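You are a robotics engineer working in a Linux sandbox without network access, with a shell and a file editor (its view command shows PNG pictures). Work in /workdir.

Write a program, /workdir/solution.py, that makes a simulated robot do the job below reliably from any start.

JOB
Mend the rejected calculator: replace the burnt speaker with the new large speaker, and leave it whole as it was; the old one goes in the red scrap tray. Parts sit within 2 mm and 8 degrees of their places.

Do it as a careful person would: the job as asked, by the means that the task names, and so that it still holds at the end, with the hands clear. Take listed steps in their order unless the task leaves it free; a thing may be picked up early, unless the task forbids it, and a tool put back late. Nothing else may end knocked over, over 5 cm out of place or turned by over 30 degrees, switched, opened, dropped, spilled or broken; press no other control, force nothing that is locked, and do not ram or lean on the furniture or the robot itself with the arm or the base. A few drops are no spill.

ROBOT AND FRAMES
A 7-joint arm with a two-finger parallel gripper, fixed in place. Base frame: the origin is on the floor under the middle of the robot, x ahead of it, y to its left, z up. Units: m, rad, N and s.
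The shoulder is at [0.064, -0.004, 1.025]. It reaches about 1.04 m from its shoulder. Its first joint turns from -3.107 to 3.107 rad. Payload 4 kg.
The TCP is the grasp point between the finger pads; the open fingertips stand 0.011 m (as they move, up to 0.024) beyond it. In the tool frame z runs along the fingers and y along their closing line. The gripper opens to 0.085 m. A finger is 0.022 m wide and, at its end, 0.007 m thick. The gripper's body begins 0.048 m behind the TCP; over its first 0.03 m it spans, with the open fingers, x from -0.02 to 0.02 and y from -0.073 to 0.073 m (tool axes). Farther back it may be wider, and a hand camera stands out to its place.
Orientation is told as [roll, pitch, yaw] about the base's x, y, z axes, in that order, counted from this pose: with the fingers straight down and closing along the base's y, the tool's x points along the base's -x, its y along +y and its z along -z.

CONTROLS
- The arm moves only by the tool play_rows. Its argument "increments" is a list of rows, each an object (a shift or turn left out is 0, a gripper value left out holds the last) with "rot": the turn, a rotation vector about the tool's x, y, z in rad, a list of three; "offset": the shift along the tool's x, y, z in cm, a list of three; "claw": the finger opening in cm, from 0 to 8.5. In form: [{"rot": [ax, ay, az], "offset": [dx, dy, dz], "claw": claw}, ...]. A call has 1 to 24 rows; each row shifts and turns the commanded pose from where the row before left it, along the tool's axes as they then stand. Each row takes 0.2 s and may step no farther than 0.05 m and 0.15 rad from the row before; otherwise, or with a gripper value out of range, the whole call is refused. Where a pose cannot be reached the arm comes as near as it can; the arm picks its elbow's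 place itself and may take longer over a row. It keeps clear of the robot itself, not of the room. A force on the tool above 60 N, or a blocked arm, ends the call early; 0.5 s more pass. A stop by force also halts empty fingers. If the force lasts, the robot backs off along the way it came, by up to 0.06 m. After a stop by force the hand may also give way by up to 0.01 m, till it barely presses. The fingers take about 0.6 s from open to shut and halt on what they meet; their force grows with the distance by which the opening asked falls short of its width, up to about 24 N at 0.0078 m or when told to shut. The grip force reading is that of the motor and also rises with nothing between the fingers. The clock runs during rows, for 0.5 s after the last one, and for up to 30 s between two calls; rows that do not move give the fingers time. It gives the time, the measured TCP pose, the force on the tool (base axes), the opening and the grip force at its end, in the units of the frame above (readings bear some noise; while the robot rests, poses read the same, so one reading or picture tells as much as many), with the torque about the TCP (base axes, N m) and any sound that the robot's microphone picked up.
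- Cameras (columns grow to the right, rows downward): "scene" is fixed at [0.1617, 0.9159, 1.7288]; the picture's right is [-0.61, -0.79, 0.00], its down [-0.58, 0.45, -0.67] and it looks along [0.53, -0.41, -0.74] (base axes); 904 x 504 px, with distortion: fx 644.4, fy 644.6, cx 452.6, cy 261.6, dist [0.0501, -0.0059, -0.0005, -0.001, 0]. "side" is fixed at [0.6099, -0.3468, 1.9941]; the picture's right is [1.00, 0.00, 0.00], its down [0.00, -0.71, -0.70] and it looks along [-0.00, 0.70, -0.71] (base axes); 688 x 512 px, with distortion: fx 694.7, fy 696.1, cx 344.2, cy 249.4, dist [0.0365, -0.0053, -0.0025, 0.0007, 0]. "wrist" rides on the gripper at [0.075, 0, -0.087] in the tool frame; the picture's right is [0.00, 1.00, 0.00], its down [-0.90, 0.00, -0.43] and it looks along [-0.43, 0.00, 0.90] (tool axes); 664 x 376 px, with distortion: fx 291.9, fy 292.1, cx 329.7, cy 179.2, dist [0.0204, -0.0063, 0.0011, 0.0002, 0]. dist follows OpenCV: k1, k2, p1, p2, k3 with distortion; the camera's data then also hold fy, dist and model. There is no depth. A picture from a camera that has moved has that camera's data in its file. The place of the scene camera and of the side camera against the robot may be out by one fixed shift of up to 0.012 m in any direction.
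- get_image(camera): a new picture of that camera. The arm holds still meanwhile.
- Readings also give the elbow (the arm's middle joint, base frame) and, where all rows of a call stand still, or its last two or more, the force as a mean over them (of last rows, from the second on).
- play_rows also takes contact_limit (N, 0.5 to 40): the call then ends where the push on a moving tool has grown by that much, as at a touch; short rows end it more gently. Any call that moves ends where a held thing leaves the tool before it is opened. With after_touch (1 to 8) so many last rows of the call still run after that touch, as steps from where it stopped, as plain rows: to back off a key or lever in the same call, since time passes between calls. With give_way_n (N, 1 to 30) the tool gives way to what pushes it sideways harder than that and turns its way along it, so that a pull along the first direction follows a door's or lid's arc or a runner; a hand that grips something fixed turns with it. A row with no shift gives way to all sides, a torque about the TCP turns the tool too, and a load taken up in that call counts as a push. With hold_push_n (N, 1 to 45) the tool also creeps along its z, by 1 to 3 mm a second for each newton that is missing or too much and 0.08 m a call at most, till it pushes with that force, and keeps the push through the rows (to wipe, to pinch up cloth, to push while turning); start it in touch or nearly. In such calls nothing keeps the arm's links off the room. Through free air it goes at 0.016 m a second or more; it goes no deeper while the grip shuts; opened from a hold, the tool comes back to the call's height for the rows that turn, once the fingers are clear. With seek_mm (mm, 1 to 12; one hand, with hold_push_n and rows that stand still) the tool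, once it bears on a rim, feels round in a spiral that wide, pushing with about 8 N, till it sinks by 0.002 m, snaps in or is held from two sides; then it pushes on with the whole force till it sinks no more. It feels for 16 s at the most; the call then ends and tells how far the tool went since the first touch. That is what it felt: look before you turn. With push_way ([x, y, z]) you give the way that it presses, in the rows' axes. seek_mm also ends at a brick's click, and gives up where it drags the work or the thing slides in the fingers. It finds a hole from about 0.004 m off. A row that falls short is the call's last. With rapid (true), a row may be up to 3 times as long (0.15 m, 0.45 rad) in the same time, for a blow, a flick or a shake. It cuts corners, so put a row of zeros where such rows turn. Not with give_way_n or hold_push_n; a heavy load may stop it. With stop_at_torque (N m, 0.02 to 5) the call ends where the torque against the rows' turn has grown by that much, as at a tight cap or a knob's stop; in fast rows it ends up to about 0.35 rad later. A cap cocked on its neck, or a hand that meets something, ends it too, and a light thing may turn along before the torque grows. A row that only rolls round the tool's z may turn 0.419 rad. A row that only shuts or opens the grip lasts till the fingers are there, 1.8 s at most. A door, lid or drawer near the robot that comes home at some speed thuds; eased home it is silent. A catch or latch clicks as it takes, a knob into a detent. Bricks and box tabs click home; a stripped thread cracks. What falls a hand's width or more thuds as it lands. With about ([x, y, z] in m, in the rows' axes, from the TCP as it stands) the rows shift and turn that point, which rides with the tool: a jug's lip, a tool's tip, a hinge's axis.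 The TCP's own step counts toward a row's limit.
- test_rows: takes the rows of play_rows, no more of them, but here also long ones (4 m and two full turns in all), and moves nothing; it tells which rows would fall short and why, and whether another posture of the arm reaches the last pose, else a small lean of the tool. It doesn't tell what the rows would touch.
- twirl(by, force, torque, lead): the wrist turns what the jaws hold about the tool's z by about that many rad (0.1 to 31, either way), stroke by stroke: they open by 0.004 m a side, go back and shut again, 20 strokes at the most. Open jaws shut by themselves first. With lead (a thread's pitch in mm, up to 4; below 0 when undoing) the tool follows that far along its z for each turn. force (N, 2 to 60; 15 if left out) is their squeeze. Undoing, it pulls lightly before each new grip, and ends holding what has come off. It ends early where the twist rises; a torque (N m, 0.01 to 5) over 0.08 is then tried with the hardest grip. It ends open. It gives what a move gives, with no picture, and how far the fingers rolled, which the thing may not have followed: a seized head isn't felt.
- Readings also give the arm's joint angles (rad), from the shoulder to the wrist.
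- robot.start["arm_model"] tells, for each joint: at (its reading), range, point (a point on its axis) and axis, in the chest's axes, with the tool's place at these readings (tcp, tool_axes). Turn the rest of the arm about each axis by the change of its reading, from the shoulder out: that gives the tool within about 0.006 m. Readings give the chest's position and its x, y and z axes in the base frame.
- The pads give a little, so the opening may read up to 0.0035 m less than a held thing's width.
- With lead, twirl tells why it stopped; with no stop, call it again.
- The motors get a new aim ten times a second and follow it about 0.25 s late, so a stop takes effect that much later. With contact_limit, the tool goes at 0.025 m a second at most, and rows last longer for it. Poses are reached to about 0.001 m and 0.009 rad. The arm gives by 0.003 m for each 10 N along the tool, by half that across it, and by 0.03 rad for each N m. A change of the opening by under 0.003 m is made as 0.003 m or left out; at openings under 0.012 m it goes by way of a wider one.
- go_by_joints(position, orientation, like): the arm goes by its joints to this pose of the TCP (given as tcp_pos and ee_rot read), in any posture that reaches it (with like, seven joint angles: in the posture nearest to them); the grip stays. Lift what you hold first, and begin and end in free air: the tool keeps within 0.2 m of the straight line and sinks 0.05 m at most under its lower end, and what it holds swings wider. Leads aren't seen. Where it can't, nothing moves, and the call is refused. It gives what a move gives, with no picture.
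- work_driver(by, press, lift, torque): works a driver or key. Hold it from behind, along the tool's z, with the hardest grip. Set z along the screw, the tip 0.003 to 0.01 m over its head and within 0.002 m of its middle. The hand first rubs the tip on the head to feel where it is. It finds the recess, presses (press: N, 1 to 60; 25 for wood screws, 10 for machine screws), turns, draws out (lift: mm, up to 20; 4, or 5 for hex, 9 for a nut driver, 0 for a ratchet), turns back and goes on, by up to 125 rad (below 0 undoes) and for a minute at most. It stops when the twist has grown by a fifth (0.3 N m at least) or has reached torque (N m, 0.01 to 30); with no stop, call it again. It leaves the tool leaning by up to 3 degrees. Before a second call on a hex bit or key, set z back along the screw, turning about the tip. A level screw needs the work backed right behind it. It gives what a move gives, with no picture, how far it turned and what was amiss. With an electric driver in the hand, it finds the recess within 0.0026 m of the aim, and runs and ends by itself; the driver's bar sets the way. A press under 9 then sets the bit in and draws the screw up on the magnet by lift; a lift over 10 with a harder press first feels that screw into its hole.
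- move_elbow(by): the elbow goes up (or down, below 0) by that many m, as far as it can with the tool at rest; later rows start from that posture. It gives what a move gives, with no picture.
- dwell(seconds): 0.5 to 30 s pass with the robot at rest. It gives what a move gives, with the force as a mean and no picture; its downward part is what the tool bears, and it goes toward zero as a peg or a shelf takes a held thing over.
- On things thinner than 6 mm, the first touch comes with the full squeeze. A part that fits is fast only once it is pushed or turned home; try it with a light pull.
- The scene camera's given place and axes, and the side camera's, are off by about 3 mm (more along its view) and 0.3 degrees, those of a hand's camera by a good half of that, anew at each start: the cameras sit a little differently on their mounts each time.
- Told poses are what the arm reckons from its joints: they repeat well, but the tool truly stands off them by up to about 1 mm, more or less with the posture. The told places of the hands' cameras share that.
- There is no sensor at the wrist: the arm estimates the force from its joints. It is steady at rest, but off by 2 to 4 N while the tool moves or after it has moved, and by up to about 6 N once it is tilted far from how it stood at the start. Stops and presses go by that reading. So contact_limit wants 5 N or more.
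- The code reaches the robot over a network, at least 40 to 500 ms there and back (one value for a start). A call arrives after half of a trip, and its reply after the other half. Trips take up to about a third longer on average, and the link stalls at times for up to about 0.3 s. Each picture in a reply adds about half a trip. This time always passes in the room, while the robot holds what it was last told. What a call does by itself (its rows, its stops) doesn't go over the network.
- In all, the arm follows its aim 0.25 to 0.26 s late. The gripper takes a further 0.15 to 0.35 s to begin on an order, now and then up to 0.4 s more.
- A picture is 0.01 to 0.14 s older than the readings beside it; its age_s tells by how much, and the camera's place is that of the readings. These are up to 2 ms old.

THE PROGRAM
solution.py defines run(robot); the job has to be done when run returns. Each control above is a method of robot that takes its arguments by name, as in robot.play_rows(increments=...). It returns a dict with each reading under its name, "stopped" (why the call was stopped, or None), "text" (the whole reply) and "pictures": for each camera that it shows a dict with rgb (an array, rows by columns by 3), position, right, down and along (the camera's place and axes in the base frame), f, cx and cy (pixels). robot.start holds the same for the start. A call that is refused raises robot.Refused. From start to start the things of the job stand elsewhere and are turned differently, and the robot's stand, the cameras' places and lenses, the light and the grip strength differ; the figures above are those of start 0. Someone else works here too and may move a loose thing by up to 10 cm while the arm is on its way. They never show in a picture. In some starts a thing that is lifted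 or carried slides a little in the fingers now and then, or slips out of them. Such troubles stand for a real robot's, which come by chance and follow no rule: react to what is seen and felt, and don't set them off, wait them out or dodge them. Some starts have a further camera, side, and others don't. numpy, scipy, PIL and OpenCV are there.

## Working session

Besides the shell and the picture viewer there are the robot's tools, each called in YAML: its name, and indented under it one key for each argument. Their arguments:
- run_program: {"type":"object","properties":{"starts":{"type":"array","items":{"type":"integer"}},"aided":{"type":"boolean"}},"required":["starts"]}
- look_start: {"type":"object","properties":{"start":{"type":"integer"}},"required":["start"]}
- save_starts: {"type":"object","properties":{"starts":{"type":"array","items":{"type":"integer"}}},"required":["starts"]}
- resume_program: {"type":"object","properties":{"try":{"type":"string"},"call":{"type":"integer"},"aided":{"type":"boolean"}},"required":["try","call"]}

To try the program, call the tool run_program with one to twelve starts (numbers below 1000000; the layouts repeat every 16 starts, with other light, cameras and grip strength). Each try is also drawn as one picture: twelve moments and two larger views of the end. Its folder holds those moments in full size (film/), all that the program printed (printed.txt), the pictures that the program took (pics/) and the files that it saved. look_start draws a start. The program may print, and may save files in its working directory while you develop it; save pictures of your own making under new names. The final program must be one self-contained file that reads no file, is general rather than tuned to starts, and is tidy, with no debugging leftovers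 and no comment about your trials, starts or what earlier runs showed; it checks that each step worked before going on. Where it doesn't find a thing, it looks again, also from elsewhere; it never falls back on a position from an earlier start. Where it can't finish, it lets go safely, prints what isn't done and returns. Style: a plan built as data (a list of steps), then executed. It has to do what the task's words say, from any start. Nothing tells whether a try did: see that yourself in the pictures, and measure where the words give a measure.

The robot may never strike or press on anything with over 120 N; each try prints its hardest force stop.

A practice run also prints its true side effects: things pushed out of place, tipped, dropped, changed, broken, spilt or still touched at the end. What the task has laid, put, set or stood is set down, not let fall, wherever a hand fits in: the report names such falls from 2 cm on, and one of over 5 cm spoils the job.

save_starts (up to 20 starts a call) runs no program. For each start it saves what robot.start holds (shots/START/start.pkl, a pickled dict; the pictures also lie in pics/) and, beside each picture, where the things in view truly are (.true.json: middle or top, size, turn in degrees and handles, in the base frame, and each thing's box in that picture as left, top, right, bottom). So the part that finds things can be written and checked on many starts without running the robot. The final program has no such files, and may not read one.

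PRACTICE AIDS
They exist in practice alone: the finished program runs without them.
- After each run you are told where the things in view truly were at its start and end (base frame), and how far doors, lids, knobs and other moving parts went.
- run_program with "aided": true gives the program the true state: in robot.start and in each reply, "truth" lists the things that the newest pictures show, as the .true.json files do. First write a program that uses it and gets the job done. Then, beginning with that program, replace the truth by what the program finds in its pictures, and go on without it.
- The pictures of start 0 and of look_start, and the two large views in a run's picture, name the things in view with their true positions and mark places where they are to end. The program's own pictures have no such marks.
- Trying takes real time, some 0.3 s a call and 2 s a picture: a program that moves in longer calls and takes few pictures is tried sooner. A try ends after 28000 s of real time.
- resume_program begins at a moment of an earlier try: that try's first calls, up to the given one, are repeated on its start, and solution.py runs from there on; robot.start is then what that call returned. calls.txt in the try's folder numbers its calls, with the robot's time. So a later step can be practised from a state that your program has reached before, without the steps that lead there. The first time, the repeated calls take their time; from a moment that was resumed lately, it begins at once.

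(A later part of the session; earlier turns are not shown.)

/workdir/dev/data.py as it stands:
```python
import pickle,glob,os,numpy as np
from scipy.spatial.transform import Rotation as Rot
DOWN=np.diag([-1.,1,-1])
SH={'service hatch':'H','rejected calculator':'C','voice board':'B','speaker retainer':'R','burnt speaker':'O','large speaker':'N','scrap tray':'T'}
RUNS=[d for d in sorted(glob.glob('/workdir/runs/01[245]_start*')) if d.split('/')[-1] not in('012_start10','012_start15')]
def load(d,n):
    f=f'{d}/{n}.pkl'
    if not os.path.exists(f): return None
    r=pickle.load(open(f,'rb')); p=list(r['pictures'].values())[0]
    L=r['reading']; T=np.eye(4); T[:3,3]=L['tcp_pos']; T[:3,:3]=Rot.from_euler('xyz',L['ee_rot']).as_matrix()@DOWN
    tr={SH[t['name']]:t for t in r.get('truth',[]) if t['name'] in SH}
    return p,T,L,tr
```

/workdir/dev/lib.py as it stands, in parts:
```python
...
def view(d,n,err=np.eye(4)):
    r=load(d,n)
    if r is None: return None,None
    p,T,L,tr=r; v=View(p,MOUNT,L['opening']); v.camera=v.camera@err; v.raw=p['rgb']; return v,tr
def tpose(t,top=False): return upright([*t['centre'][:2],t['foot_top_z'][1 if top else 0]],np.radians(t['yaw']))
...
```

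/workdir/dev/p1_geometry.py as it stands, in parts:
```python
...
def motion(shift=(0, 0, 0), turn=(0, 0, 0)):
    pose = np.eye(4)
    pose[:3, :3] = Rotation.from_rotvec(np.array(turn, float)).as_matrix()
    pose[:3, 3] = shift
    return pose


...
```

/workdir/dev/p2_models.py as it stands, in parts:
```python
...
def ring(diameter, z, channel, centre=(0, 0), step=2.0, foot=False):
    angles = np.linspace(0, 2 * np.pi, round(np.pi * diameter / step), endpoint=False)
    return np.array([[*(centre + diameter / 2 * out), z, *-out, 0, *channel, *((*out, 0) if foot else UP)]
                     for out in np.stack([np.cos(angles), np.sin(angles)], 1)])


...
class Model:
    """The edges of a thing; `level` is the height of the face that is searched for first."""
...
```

View /workdir/pics/z.png

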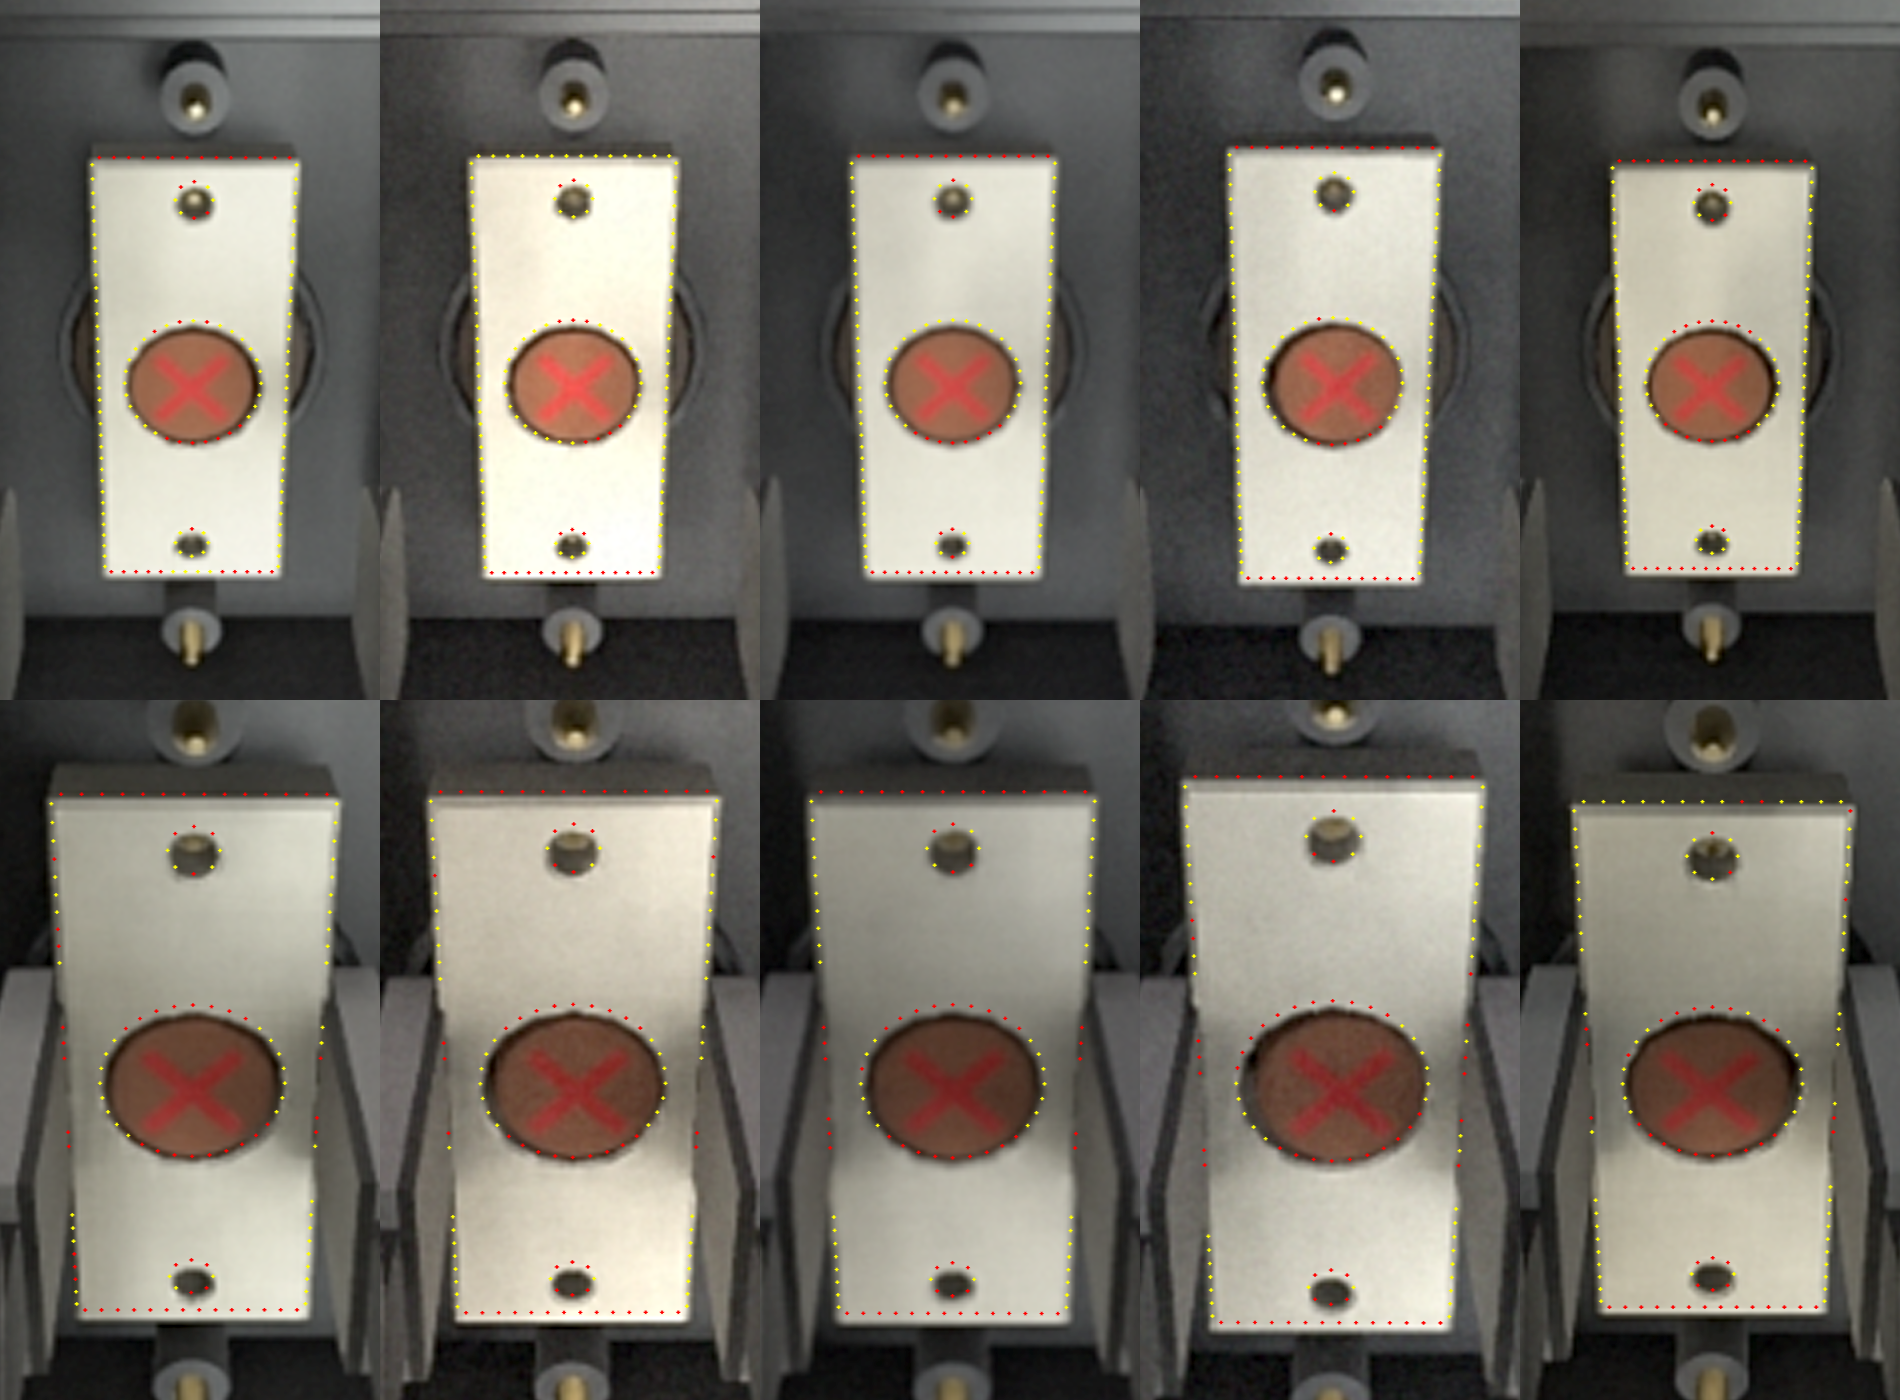

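```bash
cd /workdir/dev && cat > t10.py <<'E'
from lib import *
cal=pickle.load(open('cal.pkl','rb'))
def far(o):
    o=o.copy(); o[:,9:]=o[:,3:6]; return o
def nonear(o):
    o=o.copy(); e=np.abs(o[:,3])>.9; o[e,9:]=o[e,3:6]; return o
def nomid(o): return o[np.abs(o[:,0])>14]
O=box(68.1,27.8,9.8,LIGHT,step=2); HO=[ring(5.2,10.2,DARK,(x,0),step=1.3) for x in(-28.2,28.2)]; CE=ring(20.2,10.2,DARK)
def lip(o):
    o=o.copy(); o[:,9:]=-o[:,3:6]+0.3*UP; return o
V={'base':[O,CE,*HO],'nonear':[nonear(O),CE,*HO],'nonear nomid':[nomid(nonear(O)),CE,*HO],'nn nm lip':[nomid(nonear(O)),lip(CE),*HO],'nn nm noce':[nomid(nonear(O)),*HO],'holes':[CE,*HO],'nm foot':[nomid(O),box(68.1,27.8,0,LIGHT,step=2,foot=True),CE,*HO]}
D=[]
for d in RUNS:
    C,err=cal[d]
    for n in ('R1','R8','R3'):
        v,tr=view(d,n,err)
        if v is None: continue
        if n=='R3': D.append((n,v,tpose(tr['R']))); continue
        if n=='R8' and tr['R']['centre'][2]>0.783: continue
        Sc=fit(CASE,[v],C,[.003,.003,.001,.002,.002,.02]); D.append((n,v,Sc.pose@motion((0,0,-26*MM))))
for name,o in V.items():
    M=Model(10,*o)
    for n in('R1','R8'):
      for sp in (.03,):
        r=[]
        for m,v,g in D:
            if m!=n: continue
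            S=fit(M,[v],g@motion((.001,0,0)),[.003,.003,.003,.005,sp,.03]); E=np.linalg.inv(g)@S.pose
            r.append([*E[:3,3]*1000,*Rot.from_matrix(E[:3,:3]).as_rotvec()/DEG,S.match])
        r=np.array(r); print('%-13s'%name,n,len(r),'mean',r.mean(0),'sd',r.std(0)[:6])
E
python3 t10.py
```

```text
base          R1 18 mean [ 1.84  0.08 -0.86  0.01 -0.99  0.14  0.88] sd [0.7  0.11 0.71 0.01 0.37 0.12]
base          R8 14 mean [ 1.17  0.26  1.12  0.02 -0.98  0.07  0.89] sd [0.46 0.19 0.81 0.02 0.45 0.33]
nonear        R1 18 mean [ 1.53  0.06 -0.64  0.01 -1.24  0.14  0.92] sd [0.34 0.11 0.47 0.02 0.31 0.11]
nonear        R8 14 mean [ 1.28  0.26  0.96  0.02 -1.09  0.09  0.91] sd [0.38 0.19 0.71 0.02 0.46 0.32]
nonear nomid  R1 18 mean [ 1.28  0.05 -0.33  0.01 -1.03  0.14  0.97] sd [0.29 0.11 0.41 0.02 0.27 0.12]
nonear nomid  R8 14 mean [ 1.06  0.25  1.26  0.02 -0.91  0.08  0.95] sd [0.33 0.2  0.64 0.02 0.45 0.33]
nn nm lip     R1 18 mean [ 1.34  0.05 -0.44  0.01 -1.12  0.14  0.97] sd [0.33 0.11 0.46 0.02 0.31 0.11]
nn nm lip     R8 14 mean [ 1.08  0.26  1.19  0.02 -0.96  0.08  0.97] sd [0.33 0.2  0.66 0.02 0.46 0.32]
nn nm noce    R1 18 mean [ 1.3   0.05 -0.39  0.01 -1.1   0.15  0.97] sd [0.35 0.13 0.5  0.01 0.38 0.11]
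nn nm noce    R8 14 mean [ 1.14  0.27  1.17  0.02 -0.89  0.09  0.98] sd [0.35 0.2  0.69 0.02 0.49 0.32]
holes         R1 18 mean [ 0.62  0.06  0.53  0.   -0.51  0.1   0.98] sd [0.23 0.06 0.33 0.01 0.16 0.14]
holes         R8 14 mean [ 0.77  0.23  1.66  0.   -0.74 -0.04  0.95] sd [0.35 0.21 0.52 0.01 0.39 0.25]
nm foot       R1 18 mean [ 1.34  0.06 -0.34  0.01 -0.92  0.14  0.86] sd [0.5  0.11 0.51 0.01 0.36 0.12]
nm foot       R8 14 mean [ 0.94  0.25  1.36  0.02 -0.97  0.06  0.89] sd [0.26 0.2  0.55 0.02 0.39 0.32]
```

```bash
cd /workdir && ls && ls dev && cat dev/p1_geometry.py dev/p2_models.py
```

```text
dev
pics
runs
shots
solution.py
start0
aided.py
cal.pkl
data.py
e1.py
e2.py
e3.py
e4.py
e5.py
e6.py
e7.py
e8.py
e9.py
geo.py
lib.py
mont.py
p1_geometry.py
p2_models.py
p3_vision.py
t1.py
t10.py
t2.py
t3.py
t4.py
t5.py
t6.py
t7.py
t8.py
t9.py
xlib.py
"""Replace the burnt speaker of the rejected calculator with the new large one.

Things are found by fitting edge models of them to the pictures. Poses are 4x4 matrices in
the base frame unless a name says otherwise; lengths are in metres, angles in radians.
"""
from dataclasses import dataclass

import cv2
import numpy as np
from scipy.spatial.transform import Rotation

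MM = 0.001
DEG = np.pi / 180
UP = np.array([0.0, 0.0, 1.0])
FINGERS_DOWN = np.diag([-1.0, 1.0, -1.0, 1.0])


class Unfinished(Exception):
    """The job cannot go on."""


class Retry(Exception):
    """A part is not where it should be; look for it and take it anew."""


# ---------------------------------------------------------------- poses

def motion(shift=(0, 0, 0), turn=(0, 0, 0)):
    pose = np.eye(4)
    pose[:3, :3] = Rotation.from_rotvec(np.array(turn, float)).as_matrix()
    pose[:3, 3] = shift
    return pose


def upright(position, yaw):
    return motion(position, (0, 0, yaw))


def twisted(pose, twist):
    """The pose shifted and turned along its own axes."""
    return pose @ motion(twist[:3], twist[3:6])


def moved(pose, shift):
    return motion(shift) @ pose


def at_height(pose, z):
    return moved(pose, (z - pose[2, 3]) * UP)


def carry(pose, points):
    return points @ pose[:3, :3].T + pose[:3, 3]


def yaw_of(pose):
    return np.arctan2(pose[1, 0] - pose[0, 1], pose[0, 0] + pose[1, 1])


def tilt_of(pose):
    return np.arccos(np.clip(pose[2, 2], -1, 1))


def turn_between(a, b):
    return Rotation.from_matrix(b[:3, :3] @ a[:3, :3].T).as_rotvec()


def flat_distance(a, b):
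    return np.hypot(*(a[:2, 3] - b[:2, 3]))


def wrapped(angle, period=2 * np.pi):
    return (angle + period / 2) % period - period / 2


# ---------------------------------------------------------------- what the things look like

# Colour channels in which the inside of an outline is brighter than its outside.
LIGHT = np.array([1, 1, 1]) / 3
DARK = -LIGHT
GREEN = np.array([-0.2, 1.0, -0.8])
RED = np.array([1.0, -1, 0])
BROWN = np.array([1.0, -0.3, -0.7])
SILVER = np.array([0.6, -0.2, 0.4])

# Plates that stand in for the gripper's outline (tool frame): x, z from, z to, and y from and
# to, counted outwards from a finger's pad.
GRIPPER_SHAPE = np.array([
    (12, -18, 25, -1, 9), (0, -18, 25, -1, 9), (-12, -18, 25, -1, 9),
    (6, -22, 10, 0, 16), (0, -22, 10, 0, 16),
    (12, -80, -15, -2, 22), (10, -80, -27, -2, 44), (10, -80, -36, -2, 90),
    (20, -200, -56, -80, 80)]) * MM


def box(length, width, z, channel, centre=(0, 0), step=2.5, foot=False):
    """Edge samples round a level rectangle (mm): rows of point, inward, channel and facing.

    The edges of a foot show only where the side wall above them faces the camera."""
    rows = []
    for inward, depth, side in (((1, 0), length, width), ((-1, 0), length, width),
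                                ((0, 1), width, length), ((0, -1), width, length)):
        inward = np.array(inward)
        facing = (*-inward, 0) if foot else UP
        count = max(1, round(side / step))
        for along in ((np.arange(count) + 0.5) / count - 0.5) * side:
            point = centre - depth / 2 * inward + along * inward[::-1]
            rows.append([*point, z, *inward, 0, *channel, *facing])
    return np.array(rows)


def ring(diameter, z, channel, centre=(0, 0), step=2.0, foot=False):
    angles = np.linspace(0, 2 * np.pi, round(np.pi * diameter / step), endpoint=False)
    return np.array([[*(centre + diameter / 2 * out), z, *-out, 0, *channel, *((*out, 0) if foot else UP)]
                     for out in np.stack([np.cos(angles), np.sin(angles)], 1)])


def turned(outline, angle):
    rows = outline.reshape(-1, 4, 3).copy()
    rows[:, (0, 1, 3)] = carry(upright((0, 0, 0), angle), rows[:, (0, 1, 3)])
    return rows.reshape(-1, 12)


def windows(channel):
    return [turned(box(4.8, 4.8, 4, channel, (13.35, 0), step=4), k * np.pi / 4) for k in range(8)]


class Model:
    """The edges of a thing; `level` is the height of the face that is searched for first."""

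    def __init__(self, level, *outlines):
        self.outlines = outlines
        self.points, self.inward, self.channels, self.facing = np.split(np.concatenate(outlines), 4, axis=1)
        self.points = self.points * MM
        self.tangents = np.cross(UP, self.inward)
        self.level = level * MM
        self.radius = np.hypot(*self.points[:, :2].T).max()

    def faces(self, eye):
        return np.sum((eye - self.points) * self.facing, axis=1) > 0


def case_outline():
    """Along the fixture's walls the rim only counts where it hides the gap between the two."""
    rows = box(150.2, 125.2, 0, DARK, step=3)
    walled = np.abs(rows[:, :2]).min(axis=1) < 49
    rows[walled, 9:] = rows[walled, 3:6] - 0.1 * UP
    return rows


CASE_EDGES = [case_outline(), box(80, 17, 0.6, LIGHT, (0, -50), step=2)]
CASE = Model(0, *CASE_EDGES)
SHUT_CASE = Model(0, *CASE_EDGES, box(108.8, 70.8, -0.1, LIGHT, step=3))
MODELS = dict(
H=Model(4, box(108.8, 70.8, 3.9, LIGHT), box(49, 11, 16, LIGHT, step=6)),
B=Model(2.5, box(97.9, 35.6, 2.2, GREEN), box(31.8, 15.6, 10, SILVER, step=4),
        *(box(3.1, 3.9, 2.6, BROWN, (x, y), step=4) for x in range(-30, 31, 6) for y in (-14.1, 14.1)),
        *(box(10.6, 8.4, 3, -GREEN, (x, 0), step=4) for x in (-27, 27)),
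        *(ring(5.3, 2.5, -GREEN, (x, 0)) for x in (-43.1, 43.1))),
R=Model(10, box(68.1, 27.8, 9.8, LIGHT, step=2), ring(20.2, 10.2, DARK), *(ring(5.2, 10.2, DARK, (x, 0)) for x in (-28.2, 28.2))),
N=Model(4, ring(35.8, 4, GREEN), ring(17.6, 14, SILVER), *windows(-GREEN)),
O=Model(4, ring(35.8, 4, BROWN), ring(17.6, 14, BROWN), *windows(-BROWN)),
T=Model(25, box(110, 90, 25, RED, step=4)))
```

```bash
cd /workdir && cat dev/p3_vision.py dev/lib.py dev/data.py dev/geo.py
```

```text
# ---------------------------------------------------------------- pictures

GAMMA = 2.2             # edges are located in linear light, where blur does not shift them
FAINT_EDGE = 3.0        # grey levels per pixel


@dataclass
class Sighting:
    pose: np.ndarray
    match: float        # share of the visible edges that lie where the model has them
    seen: float         # share of the model's edges that are in view


class View:
    """One picture with its camera; for the hand camera also the tool's pose and opening."""

    def __init__(self, picture, mount=None, opening=0.0):
        self.rgb = cv2.GaussianBlur((picture["rgb"] / np.float32(255)) ** GAMMA, (0, 0), 0.7)
        self.focal = np.array([picture["f"], picture.get("fy", picture["f"])])
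        self.centre = np.array([picture["cx"], picture["cy"]])
        self.distortion = picture.get("dist", (0, 0, 0, 0, 0))
        self.camera = camera_pose(picture)
        self.hand = None
        if mount is not None:
            self.hand = self.camera @ np.linalg.inv(mount)
            self.opening = opening

    def pixels(self, local):
        """Pixels of points given in the camera's axes."""
        k1, k2, p1, p2, k3 = self.distortion
        depth = np.maximum(local[..., 2], 1e-4)
        x, y = (np.clip(local[..., i] / depth, -1.6, 1.6) for i in (0, 1))
        r2 = x * x + y * y
        gain = 1 + r2 * (k1 + r2 * (k2 + r2 * k3))
        bent = np.stack([x * gain + 2 * p1 * x * y + p2 * (r2 + 2 * x * x),
                         y * gain + 2 * p2 * x * y + p1 * (r2 + 2 * y * y)], -1)
        return bent * self.focal + self.centre

    def shows(self, local, pixels):
        """Which points lie within the picture and not behind the gripper."""
        size = np.array(self.rgb.shape[1::-1])
        shown = (local[..., 2] > 0.02) & np.all((pixels > 3) & (pixels < size - 4), axis=-1)
        if self.hand is not None:
            to_tool = np.linalg.inv(self.hand) @ self.camera
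            shown &= ~behind_gripper(to_tool[:3, 3], carry(to_tool, local), self.opening)
        return shown

    def colours(self, pixels):
        flat = pixels.reshape(len(pixels), -1, 2).astype(np.float32)
        found = cv2.remap(self.rgb, flat, None, cv2.INTER_LINEAR, borderMode=cv2.BORDER_REPLICATE)
        return found.reshape(pixels.shape[:-1] + (3,))

    def sample(self, points):
        """The colours at points of the base frame, and which of them are in view."""
        local = carry(np.linalg.inv(self.camera), points)
        pixels = self.pixels(local)
        return 255 * self.colours(pixels) ** (1 / GAMMA), self.shows(local, pixels)

    def edges(self, model, placing, reach):
        """Search across each model edge, `reach` pixels to either side, for the picture's edge.

        Returns which samples are in view, and for each the edge's pixel, normal and strength."""
        local = carry(placing, model.points)
        pixels = self.pixels(local)
        tangent = self.pixels(carry(placing, model.points + 0.2 * MM * model.tangents)) - pixels
        inward = self.pixels(carry(placing, model.points + 0.2 * MM * model.inward)) - pixels
        tangent /= np.linalg.norm(tangent, axis=1, keepdims=True) + 1e-9
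        normal = tangent[:, ::-1] * (1, -1)
        normal *= np.sign(np.sum(normal * inward, axis=1, keepdims=True))
        shown = self.shows(local, pixels) & model.faces(np.linalg.inv(placing)[:3, 3])

        steps = np.arange(-reach - 1, reach + 1.01, 0.5)
        grid = (pixels[:, None, None] + steps[None, :, None, None] * normal[:, None, None]
                + np.array([-1.0, 0, 1])[None, None, :, None] * tangent[:, None, None])
        colours = self.colours(grid).mean(axis=2)
        to_grey_levels = 255 / GAMMA * (colours.mean(axis=(1, 2)) + 0.004) ** (1 / GAMMA - 1)
        profile = np.einsum("nsc,nc,n->ns", colours, model.channels, to_grey_levels)
        slope, steps = profile[:, 2:] - profile[:, :-2], steps[1:-1]
        left, mid, right = slope[:, :-2], slope[:, 1:-1], slope[:, 2:]
        peaks = np.where((mid >= left) & (mid > right), np.maximum(mid, 0), 0)
        best = np.argmax(peaks * np.exp(-0.5 * (steps[1:-1] / reach) ** 2), axis=1)
        left, mid, right, peak = (a[np.arange(len(best)), best] for a in (left, mid, right, peaks))
        offset = steps[1:-1][best] + 0.25 * (right - left) / np.maximum(2 * mid - left - right, 1e-6)
        strength = shown * peak ** 2 / (peak ** 2 + FAINT_EDGE ** 2)
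        return shown, pixels + np.where(peak > 0, offset, 0)[:, None] * normal, normal, strength


def camera_pose(picture):
    pose = motion(picture["position"])
    axes = np.array([picture["right"], picture["down"], picture["along"]]).T
    pose[:3, :3] = Rotation.from_matrix(axes).as_matrix()
    return pose


def behind_gripper(eye, points, opening):
    """Which points (tool frame) the fingers, their links or the palm hide from the eye."""
    hidden = np.zeros(points.shape[:-1], bool)
    for x, near, far, inner, outer in GRIPPER_SHAPE:
        with np.errstate(divide="ignore", invalid="ignore"):
            share = (x - eye[0]) / (points[..., 0] - eye[0])
            y = np.abs(eye[1] + share * (points[..., 1] - eye[1])) - opening / 2
            z = eye[2] + share * (points[..., 2] - eye[2])
        hidden |= (share > 0) & (share < 1.02) & (z > near) & (z < far) & (y > inner) & (y < outer)
    return hidden


def adjust(model, views, placing, spread, reaches):
    """Find the parameters for which placing(parameters, view) lays the model on its edges.

    `spread` tells how far each parameter is likely to be from zero."""
    spread = np.array(spread, float)
    values = np.zeros(len(spread))
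    for reach in reaches:
        found = [view.edges(model, placing(values, view), reach) for view in views]
        strength = np.concatenate([edges[3] for edges in found])

        def gaps(trial):
            return np.concatenate([
                np.sum((view.pixels(carry(placing(trial, view), model.points)) - pixels) * normal, axis=1)
                for view, (_, pixels, normal, _) in zip(views, found)])

        gap = gaps(values)
        slopes = np.stack([(gaps(values + step) - gap) / 1e-5 for step in 1e-5 * np.eye(len(values))], 1)
        step = np.zeros(len(values))
        for width in (reach, reach / 2, reach / 3, reach / 3):
            weight = strength / (1 + ((gap + slopes @ step) / width) ** 2) ** 2
            step = -np.linalg.solve(slopes.T * weight @ slopes + np.diag(spread ** -2),
                                    slopes.T * weight @ gap + values * spread ** -2)
        values += step
    shown = np.concatenate([edges[0] for edges in found])
    match = np.sum(strength * (np.abs(gaps(values)) < 1.0)) / max(shown.sum(), 1)
    return values, match, shown.mean()


def fit(model, views, guess, spread, reaches=(6, 4, 3, 2, 2)):
    """Refine a guessed pose against the views."""
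    def placing(twist, view):
        return np.linalg.inv(view.camera) @ twisted(guess, twist)

    twist, match, seen = adjust(model, views, placing, spread, reaches)
    return Sighting(twisted(guess, twist), match, seen)


import glob,sys
sys.path.insert(0,'/workdir/dev')
for f in sorted(glob.glob('/workdir/dev/p[0-9]_*.py')): exec(compile(open(f).read(),f,'exec'))
from data import *
np.set_printoptions(precision=2,suppress=True,linewidth=200)
_s=pickle.load(open('/workdir/shots/1/start.pkl','rb'))
_T=motion(_s['tcp_pos']); _T[:3,:3]=Rot.from_euler('xyz',_s['ee_rot']).as_matrix()@DOWN
MOUNT=np.linalg.inv(_T)@camera_pose(_s['pictures']['wrist'])
def view(d,n,err=np.eye(4)):
    r=load(d,n)
    if r is None: return None,None
    p,T,L,tr=r; v=View(p,MOUNT,L['opening']); v.camera=v.camera@err; v.raw=p['rgb']; return v,tr
def tpose(t,top=False): return upright([*t['centre'][:2],t['foot_top_z'][1 if top else 0]],np.radians(t['yaw']))
def topdown(v,T,z,ur,vr,res):
    U,V=np.meshgrid(np.arange(ur[0],ur[1]+res/2,res),np.arange(vr[1],vr[0]-res/2,-res))
    c,ok=v.sample(carry(T,np.stack([U,V,U*0+z],-1)*MM)); return c,ok
def draw(v,items,sc=2,mask=False):
    im=cv2.resize(v.raw[:,:,::-1],None,fx=sc,fy=sc,interpolation=cv2.INTER_CUBIC); im=(255*(im/255.)**0.75).astype(np.uint8)
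    if mask:
        U,V=np.meshgrid(np.arange(im.shape[1]),np.arange(im.shape[0])); px=(np.stack([U,V],-1)+0.5)/sc-0.5
        loc=np.concatenate([(px-v.centre)/v.focal,np.ones(U.shape+(1,))],-1)*0.3
        m=v.shows(loc,px).astype(np.uint8); im[cv2.morphologyEx(m,cv2.MORPH_GRADIENT,np.ones((2,2)))>0]=(255,0,255)
    for model,T in items:
        pl=np.linalg.inv(v.camera)@T; px=v.pixels(carry(pl,model.points)); sh,e,n,st=v.edges(model,pl,2)
        for a,s,b,w in zip(px,sh,e,st):
            if s: cv2.circle(im,tuple(np.round(((a+0.5)*sc-0.5)*16).astype(int)),20,(0,255,255) if w>0.5 and np.linalg.norm(a-b)<1 else (0,0,255),-1,cv2.LINE_AA,4)
    return im
def sheet(ims,cols,name='z'):
    ims=list(ims); h=max(i.shape[0] for i in ims); w=max(i.shape[1] for i in ims)
    ims=[np.pad(i,((0,h-i.shape[0]),(0,w-i.shape[1]),(0,0))) for i in ims]
    while len(ims)%cols: ims.append(ims[0]*0)
    cv2.imwrite(f'/workdir/pics/{name}.png',np.vstack([np.hstack(ims[i:i+cols]) for i in range(0,len(ims),cols)]))
import pickle,glob,os,numpy as np
from scipy.spatial.transform import Rotation as Rot
DOWN=np.diag([-1.,1,-1])
SH={'service hatch':'H','rejected calculator':'C','voice board':'B','speaker retainer':'R','burnt speaker':'O','large speaker':'N','scrap tray':'T'}
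RUNS=[d for d in sorted(glob.glob('/workdir/runs/01[245]_start*')) if d.split('/')[-1] not in('012_start10','012_start15')]
def load(d,n):
    f=f'{d}/{n}.pkl'
    if not os.path.exists(f): return None
    r=pickle.load(open(f,'rb')); p=list(r['pictures'].values())[0]
    L=r['reading']; T=np.eye(4); T[:3,3]=L['tcp_pos']; T[:3,:3]=Rot.from_euler('xyz',L['ee_rot']).as_matrix()@DOWN
    tr={SH[t['name']]:t for t in r.get('truth',[]) if t['name'] in SH}
    return p,T,L,tr
import numpy as np, cv2, pickle, json
def project(p,X):
    d=np.asarray(X,float)-p['position']
    z=d@p['along']; x=d@p['right']/z; y=d@p['down']/z
    k1,k2,p1,p2,k3=p.get('dist',[0]*5); r2=x*x+y*y; g=1+r2*(k1+r2*(k2+r2*k3))
    xd=x*g+2*p1*x*y+p2*(r2+2*x*x); yd=y*g+p1*(r2+2*y*y)+2*p2*x*y
    uv=np.stack([p['f']*xd+p['cx'],p.get('fy',p['f'])*yd+p['cy']],-1)
    uv[(z<0.02)|(r2>3)]=-1000
    return uv
def rect(p,c,yaw,z,ur,vr,res):
    U,V=np.meshgrid(np.arange(ur[0],ur[1],res),np.arange(vr[1],vr[0],-res))
    ca,sa=np.cos(yaw),np.sin(yaw)
    X=np.stack([c[0]+ca*U-sa*V,c[1]+sa*U+ca*V,np.full_like(U,z)],-1)
    uv=project(p,X).astype(np.float32)
    return cv2.remap(np.ascontiguousarray(p['rgb'][:,:,::-1]),uv[...,0],uv[...,1],cv2.INTER_CUBIC),X
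def truth(i):
    seen={}
    for c in ('scene','wrist','side'):
        try:
            for th in json.load(open(f'/workdir/shots/{i}/pics/000_{c}.true.json'))['things']: seen[th['name']]=th
        except FileNotFoundError: pass
    return seen
```

```bash
cd /workdir && cat dev/aided.py; cat dev/t4.py; cat dev/mont.py
```

```text
import numpy as np, pickle
from scipy.spatial.transform import Rotation as Rot
DOWN=np.diag([-1.,1,-1]); UP=np.array([0,0,1.])
SH={'service hatch':'H','rejected calculator':'C','voice board':'B','speaker retainer':'R','burnt speaker':'O','large speaker':'N','scrap tray':'T'}
def wrap(a): return (a+np.pi)%(2*np.pi)-np.pi
def Rz(a): return Rot.from_rotvec([0,0,a]).as_matrix()
class Arm:
    def __init__(s,robot):
        s.r=robot; s.L=robot.start; s.sh=np.array([0.06,0,1.025]); s.sync(); s.T={}; s.upd(s.L); s.watch='C'; s.n=0
        s.c=np.array(s.T['H']['centre'])*[1,1,0]; s.a=np.radians(-45); s.u=Rz(s.a)[:,0]; s.v=Rz(s.a)[:,1]
    def upd(s,r):
        s.vis=set()
        for t in r.get('truth',[]):
            if t['name'] in SH:
                k=SH[t['name']]
                if k in s.T and k not in getattr(s,'watch','') and np.linalg.norm(np.array(t['centre'])-s.T[k]['centre'])>0.004: print('MOVED',k,s.T[k]['centre'],s.T[k]['yaw'],t['centre'],t['yaw'])
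                s.T[k]=t; s.vis.add(k)
    def meas(s): return np.array(s.L['tcp_pos']),Rot.from_euler('xyz',s.L['ee_rot']).as_matrix()@DOWN
    def sync(s): s.p,s.R=s.meas()
    def az(s,p): return np.arctan2(p[1]-s.sh[1],p[0]-s.sh[0])
    def split(s,R):
        M=R@DOWN; ax=np.cross(UP,M[:,2]); n=np.linalg.norm(ax)
        t=ax/n*np.arctan2(n,M[2,2]) if n>1e-9 else np.zeros(3)
        Y=Rot.from_rotvec(-t).as_matrix()@M
        return np.arctan2(Y[1,0],Y[0,0]),t
    def ori(s,yaw,tilt=(0,0,0)): return Rot.from_rotvec(tilt).as_matrix()@Rz(yaw)@DOWN
    def lean(s,p,yaw):
        a=s.az(p); ax=np.array([np.sin(a),-np.cos(a),0])
        for t in np.radians(np.arange(0,45,1.)):
            R=s.ori(yaw,ax*t)
            if np.linalg.norm(p-0.3095*R[:,2]-s.sh)<0.728: break
        return R
    def tr(s):
        o=''
        for k in s.watch:
            if k in s.vis:
                t=s.T[k]; d=np.array(t.get('centre',t.get('top')))-s.c
                o+=f" {k}({d@s.u*1000:.0f},{d@s.v*1000:.0f},{d[2]*1000:.0f},y{t['yaw']+45:.0f},t{t.get('tilt')})"
        return o
    def rep(s,tag):
        L=s.L; s.upd(L); d=np.array(L['tcp_pos'])-s.c; F=np.array(L['contact_force'])
        ex=[k[:14] for k in L if k.startswith('out of')]
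        print(f"{s.n:3d} {L['t']:5.1f} {tag:10s} {d@s.u*1000:6.1f} {d@s.v*1000:6.1f} {d[2]*1000:6.1f} F({F@s.u:.1f},{F@s.v:.1f},{F[2]:.1f}) op {L['opening']*1000:.1f} {L['grasp_force']}",(L['stopped'] or '')[:70],ex or '',L.get('heard',''),s.tr())
    def go(s,p,R=None,claw=None,step=0.04,hold=0,tag='go',**kw):
        p=np.array(p,float); R=s.R if R is None else R
        y0,t0=s.split(s.R); y1,t1=s.split(R)
        q7=s.L['joint angles'][6]; want=wrap(np.pi+y1-s.az(p))-q7+s.az(p)-s.az(s.p)
        dy=want+wrap(y1-y0-want)
        n=max(1,int(np.ceil(max(np.linalg.norm(p-s.p)/step,(abs(dy)+np.linalg.norm(t1-t0))/0.14)-1e-6)))
        rows=[];Rc=s.R;d=(p-s.p)/n
        for i in range(1,n+1):
            Rn=s.ori(y0+dy*i/n,t0+(t1-t0)*i/n)
            row={'rot':list(Rot.from_matrix(Rc.T@Rn).as_rotvec()),'offset':list(Rc.T@d*100)}
            if claw is not None: row['claw']=claw*100
            rows.append(row); Rc=Rn
        rows+=[{'offset':[0,0,0]}]*hold
        for i in range(0,len(rows),24):
            s.L=s.r.play_rows(increments=rows[i:i+24],**kw); s.n+=1
            short=s.L['stopped'] or any(k.startswith('out of') for k in s.L)
            if short: break
        s.rep(tag)
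        if short:
            if 'row\'s line' in (s.L['stopped'] or '') and abs(dy)<0.01:
                e=d/np.linalg.norm(d); s.p=s.p+e*((s.meas()[0]-s.p)@e); s.R=R
            else: s.sync()
        else: s.p,s.R=p,R
        return s.L
    def claw(s,w):
        s.L=s.r.play_rows(increments=[{'claw':w*100}]); s.n+=1; s.rep(f'claw{w*1000:.0f}')
    def pc(s,name,cam='wrist'):
        r=s.r.get_image(camera=cam); s.n+=1; s.upd(r)
        pickle.dump({**r,'reading':{k:v for k,v in s.L.items() if k!='pictures'}},open(name+'.pkl','wb'))
        print(s.n,'pic',name,s.tr())
    def P(s,u,v,z): return s.c+u*s.u+v*s.v+z*UP
    def at(s,k,z): return np.array(s.T[k].get('centre',s.T[k].get('top')))*[1,1,0]+z*UP
class Lost(Exception): pass
PARTS={'H':dict(w=0.012,op=0.028,seat=0.8245,table=0.7885),'B':dict(w=0.016,op=0.028,seat=0.8135,table=0.7875),'R':dict(w=0.028,op=0.039,seat=0.7995,table=0.7855)}
def run(robot):
    x=Arm(robot); a=x.a
    print('start q7',robot.start['joint angles'])
    def held(k):
        if x.L['opening']<0.008 or x.L['stopped'] and 'force' not in x.L['stopped']:
            print(x.L['text']); x.r.dwell(seconds=1); x.n+=1; x.pc('lost_a'); x.pc('lost_s','scene'); x.go(x.p*[1,1,0]+0.88*UP,claw=0.085); x.pc('lost_b'); raise Lost()
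    def lean(p,yaw,**k): return x.go(p,x.lean(p,yaw),**k)
    try:
        p0=x.P(0.02,-0.02,1.0); R0=x.lean(p0,a); az=x.az(p0)
        x.L=robot.go_by_joints(position=list(p0),orientation=list(Rot.from_matrix(R0@DOWN).as_euler('xyz')),like=[az,0.7,0,0.9,0,1.4,wrap(np.pi+a-az)]); x.n+=1; x.sync(); x.rep('joints'); print(x.L['joint angles'])
        lean(x.P(0.02,-0.02,1.0),a); x.pc('s0')
        lean(x.P(-0.2,-0.06,1.0),a); x.pc('s1')
        lean(x.P(0.2,-0.04,1.0),a); x.pc('s2')
        lean(x.P(0,0,0.87),a); x.pc('c0')
        lean(x.P(0,-0.02,0.86),a-np.pi/2); x.pc('c1')
        lean(x.P(0,0,0.87),a-np.pi); x.pc('c2')
        spots={'H':(-0.146,-0.06),'B':(-0.212,-0.066),'R':(-0.264,-0.082)}
        for k in 'HBR':
            p=PARTS[k]; x.watch='C'+k; z=p['seat']
            x.go(x.P(0,0,0.85),x.ori(a),claw=p['op']); x.pc(k+'0')
            x.go(x.P(0,0,z),step=0.01,hold=1); x.claw(0); x.pc(k+'1')
            x.go(x.P(0,0.008,z),step=0.004,tag='side')
            for j in range(2,16,2):
                L=x.go(x.P(0,0.008,z+j/1000),tag='pull')
                if 'heard' in L: break
            x.go(x.P(0,0,z+j/1000)); x.go(x.P(0,0,z+0.03),step=0.01); held(k); x.pc(k+'2')
            if x.T['C']['centre'][2]>0.79: print('CASE CAME'); return
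            x.go(x.P(0,0,0.845)); held(k)
            x.go(x.P(*spots[k],0.845),x.ori(a-np.pi/2),step=0.03,tag='carry'); held(k)
            x.go(x.P(*spots[k],p['table']+0.01),step=0.02); held(k); x.pc(k+'3')
            x.go(x.P(*spots[k],p['table']-0.004),step=0.004,tag='set'); 
            x.go(x.P(*spots[k],x.L['tcp_pos'][2]-0.0005)); x.claw(p['op'])
            x.go(x.P(*spots[k],0.845)); x.pc(k+'4')
        x.watch='CO'
        x.go(x.P(0,0,0.845),x.ori(a),claw=0.03); x.pc('O0')
        x.go(x.P(0,0,0.7985),step=0.01,hold=1); x.claw(0); x.pc('O1')
        x.go(x.P(0,0,0.845),step=0.015); held('O'); x.pc('O2')
        lean(x.at('T',0.845),a,step=0.03,tag='carry'); held('O'); x.pc('O3')
        p=x.at('T',0.845); lean(p,a); held('O')
        x.go(x.at('T',0.80),step=0.02); held('O'); x.go(x.at('T',0.785),step=0.003,contact_limit=6); x.claw(0.03); x.go(p); x.pc('O4')
        x.watch='CN'; y=a-np.pi/2*(abs((x.at('N',0)-x.c)@x.u)<0.1)
        lean(x.at('N',0.86),y); x.pc('N0')
        x.go(x.at('N',0.825),x.ori(y)); x.pc('N1')
        x.go(x.at('N',0.825)); x.go(x.at('N',0.7885),step=0.01,hold=1); x.claw(0); x.pc('N2')
        x.go(x.p*[1,1,0]+0.845*UP,step=0.02); held('N')
        x.go(x.P(0,0,0.845),x.ori(a),step=0.03,tag='carry'); held('N'); x.go(x.P(0,0,0.812),step=0.015,hold=1); held('N'); x.pc('N3')
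        x.go(x.P(0,0,0.7945),step=0.003); x.go(x.P(0,0,x.L['tcp_pos'][2])); x.claw(0.03); x.go(x.P(0,0,0.845)); x.pc('N4')
        for k in 'RBH':
            p=PARTS[k]; x.watch='C'+k; z=p['seat']
            x.go(x.P(*spots[k],0.845),x.ori(a-np.pi/2),claw=p['op']); x.pc(k+'5')
            x.go(x.at(k,0.82),x.ori(np.radians(x.T[k]['yaw']))); x.pc(k+'6')
            x.go(x.at(k,0.82)); x.go(x.at(k,p['table']),step=0.01,hold=1); x.claw(0)
            x.go(x.p*[1,1,0]+0.845*UP,step=0.02); held(k)
            x.go(x.P(0,0,0.845),x.ori(a),step=0.03,tag='carry'); held(k); x.go(x.P(0,0,z+0.013),step=0.015,hold=1); held(k); x.pc(k+'7')
            d=(x.at('C',0)-x.at(k,0))@x.u; du=(x.p-x.c)@x.u+d; dz=x.L['tcp_pos'][2]-x.T[k]['centre'][2]-{'H':0.0205,'B':0.0225,'R':0.0205}[k]; print('INHAND',k,round(du,4),round(dz,4),x.T[k].get('tilt')); z+=dz
            x.go(x.P(du,0,z+0.013),hold=1)
            x.go(x.P(du,0,z-0.003),step=0.003,tag='insert'); x.pc(k+'8')
            if x.L['tcp_pos'][2]>z+0.004: print('NOT IN'); return
            for j in range(9,30,3):
                L=x.go(x.P(du,0,z-j/1000),step=0.003,tag='press')
                if 'heard' in L: break
            x.go(x.P(du,0,z),step=0.01); x.claw(p['op']); x.go(x.P(0,0,0.845)); x.pc(k+'9')
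        print('DONE')
    except Lost: print('LOST')
from lib import *
cal={}
for d in RUNS:
    vs=[view(d,n) for n in('c0','c1','c2')]; G=tpose(vs[0][1]['C'],True); vs=[v for v,_ in vs]
    pl=lambda x,v: np.linalg.inv(twisted(v.camera,x[6:]))@twisted(G,x)
    x,m,s=adjust(SHUT_CASE,vs,pl,[.01,.01,.01,.003,.003,.05,.002,.002,.002,.003,.003,.003],(10,8,6,4,3,2,2))
    dz=-x[2]; C=moved(twisted(G,x),dz*UP); err=np.linalg.inv(MOUNT)@motion((0,0,-dz))@MOUNT@motion(x[6:9],x[9:])
    cal[d]=(C,err)
    o=[]
    for n in('s0','c0','c1','c2','H0','H1'):
        v=view(d,n,err)[0]; S=fit(SHUT_CASE,[v],C,[.003,.003,.005,.003,.003,.02]); o.append((np.linalg.inv(C)@S.pose)[:3,3]*1000)
    print(d[-7:],round(m,2),round(dz*1000,1),*np.round(o,1))
pickle.dump(cal,open('cal.pkl','wb'))
import sys,pickle,cv2,numpy as np
d=sys.argv[1]; names=sys.argv[2].split(','); cols=int(sys.argv[3]) if len(sys.argv)>3 else 3; sc=float(sys.argv[4]) if len(sys.argv)>4 else 1
ims=[]
for n in names:
    r=pickle.load(open(f'{d}/{n}.pkl','rb'))
    p=list(r['pictures'].values())[0] if 'pictures' in r else r
    im=cv2.resize(p['rgb'][:,:,::-1],(int(664*sc),int(376*sc)),interpolation=cv2.INTER_CUBIC)
    cv2.putText(im,n,(5,20),0,0.7,(0,255,255),2); ims.append(im)
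while len(ims)%cols: ims.append(ims[0]*0)
cv2.imwrite('/workdir/pics/z.png',np.vstack([np.hstack(ims[i:i+cols]) for i in range(0,len(ims),cols)]))
```

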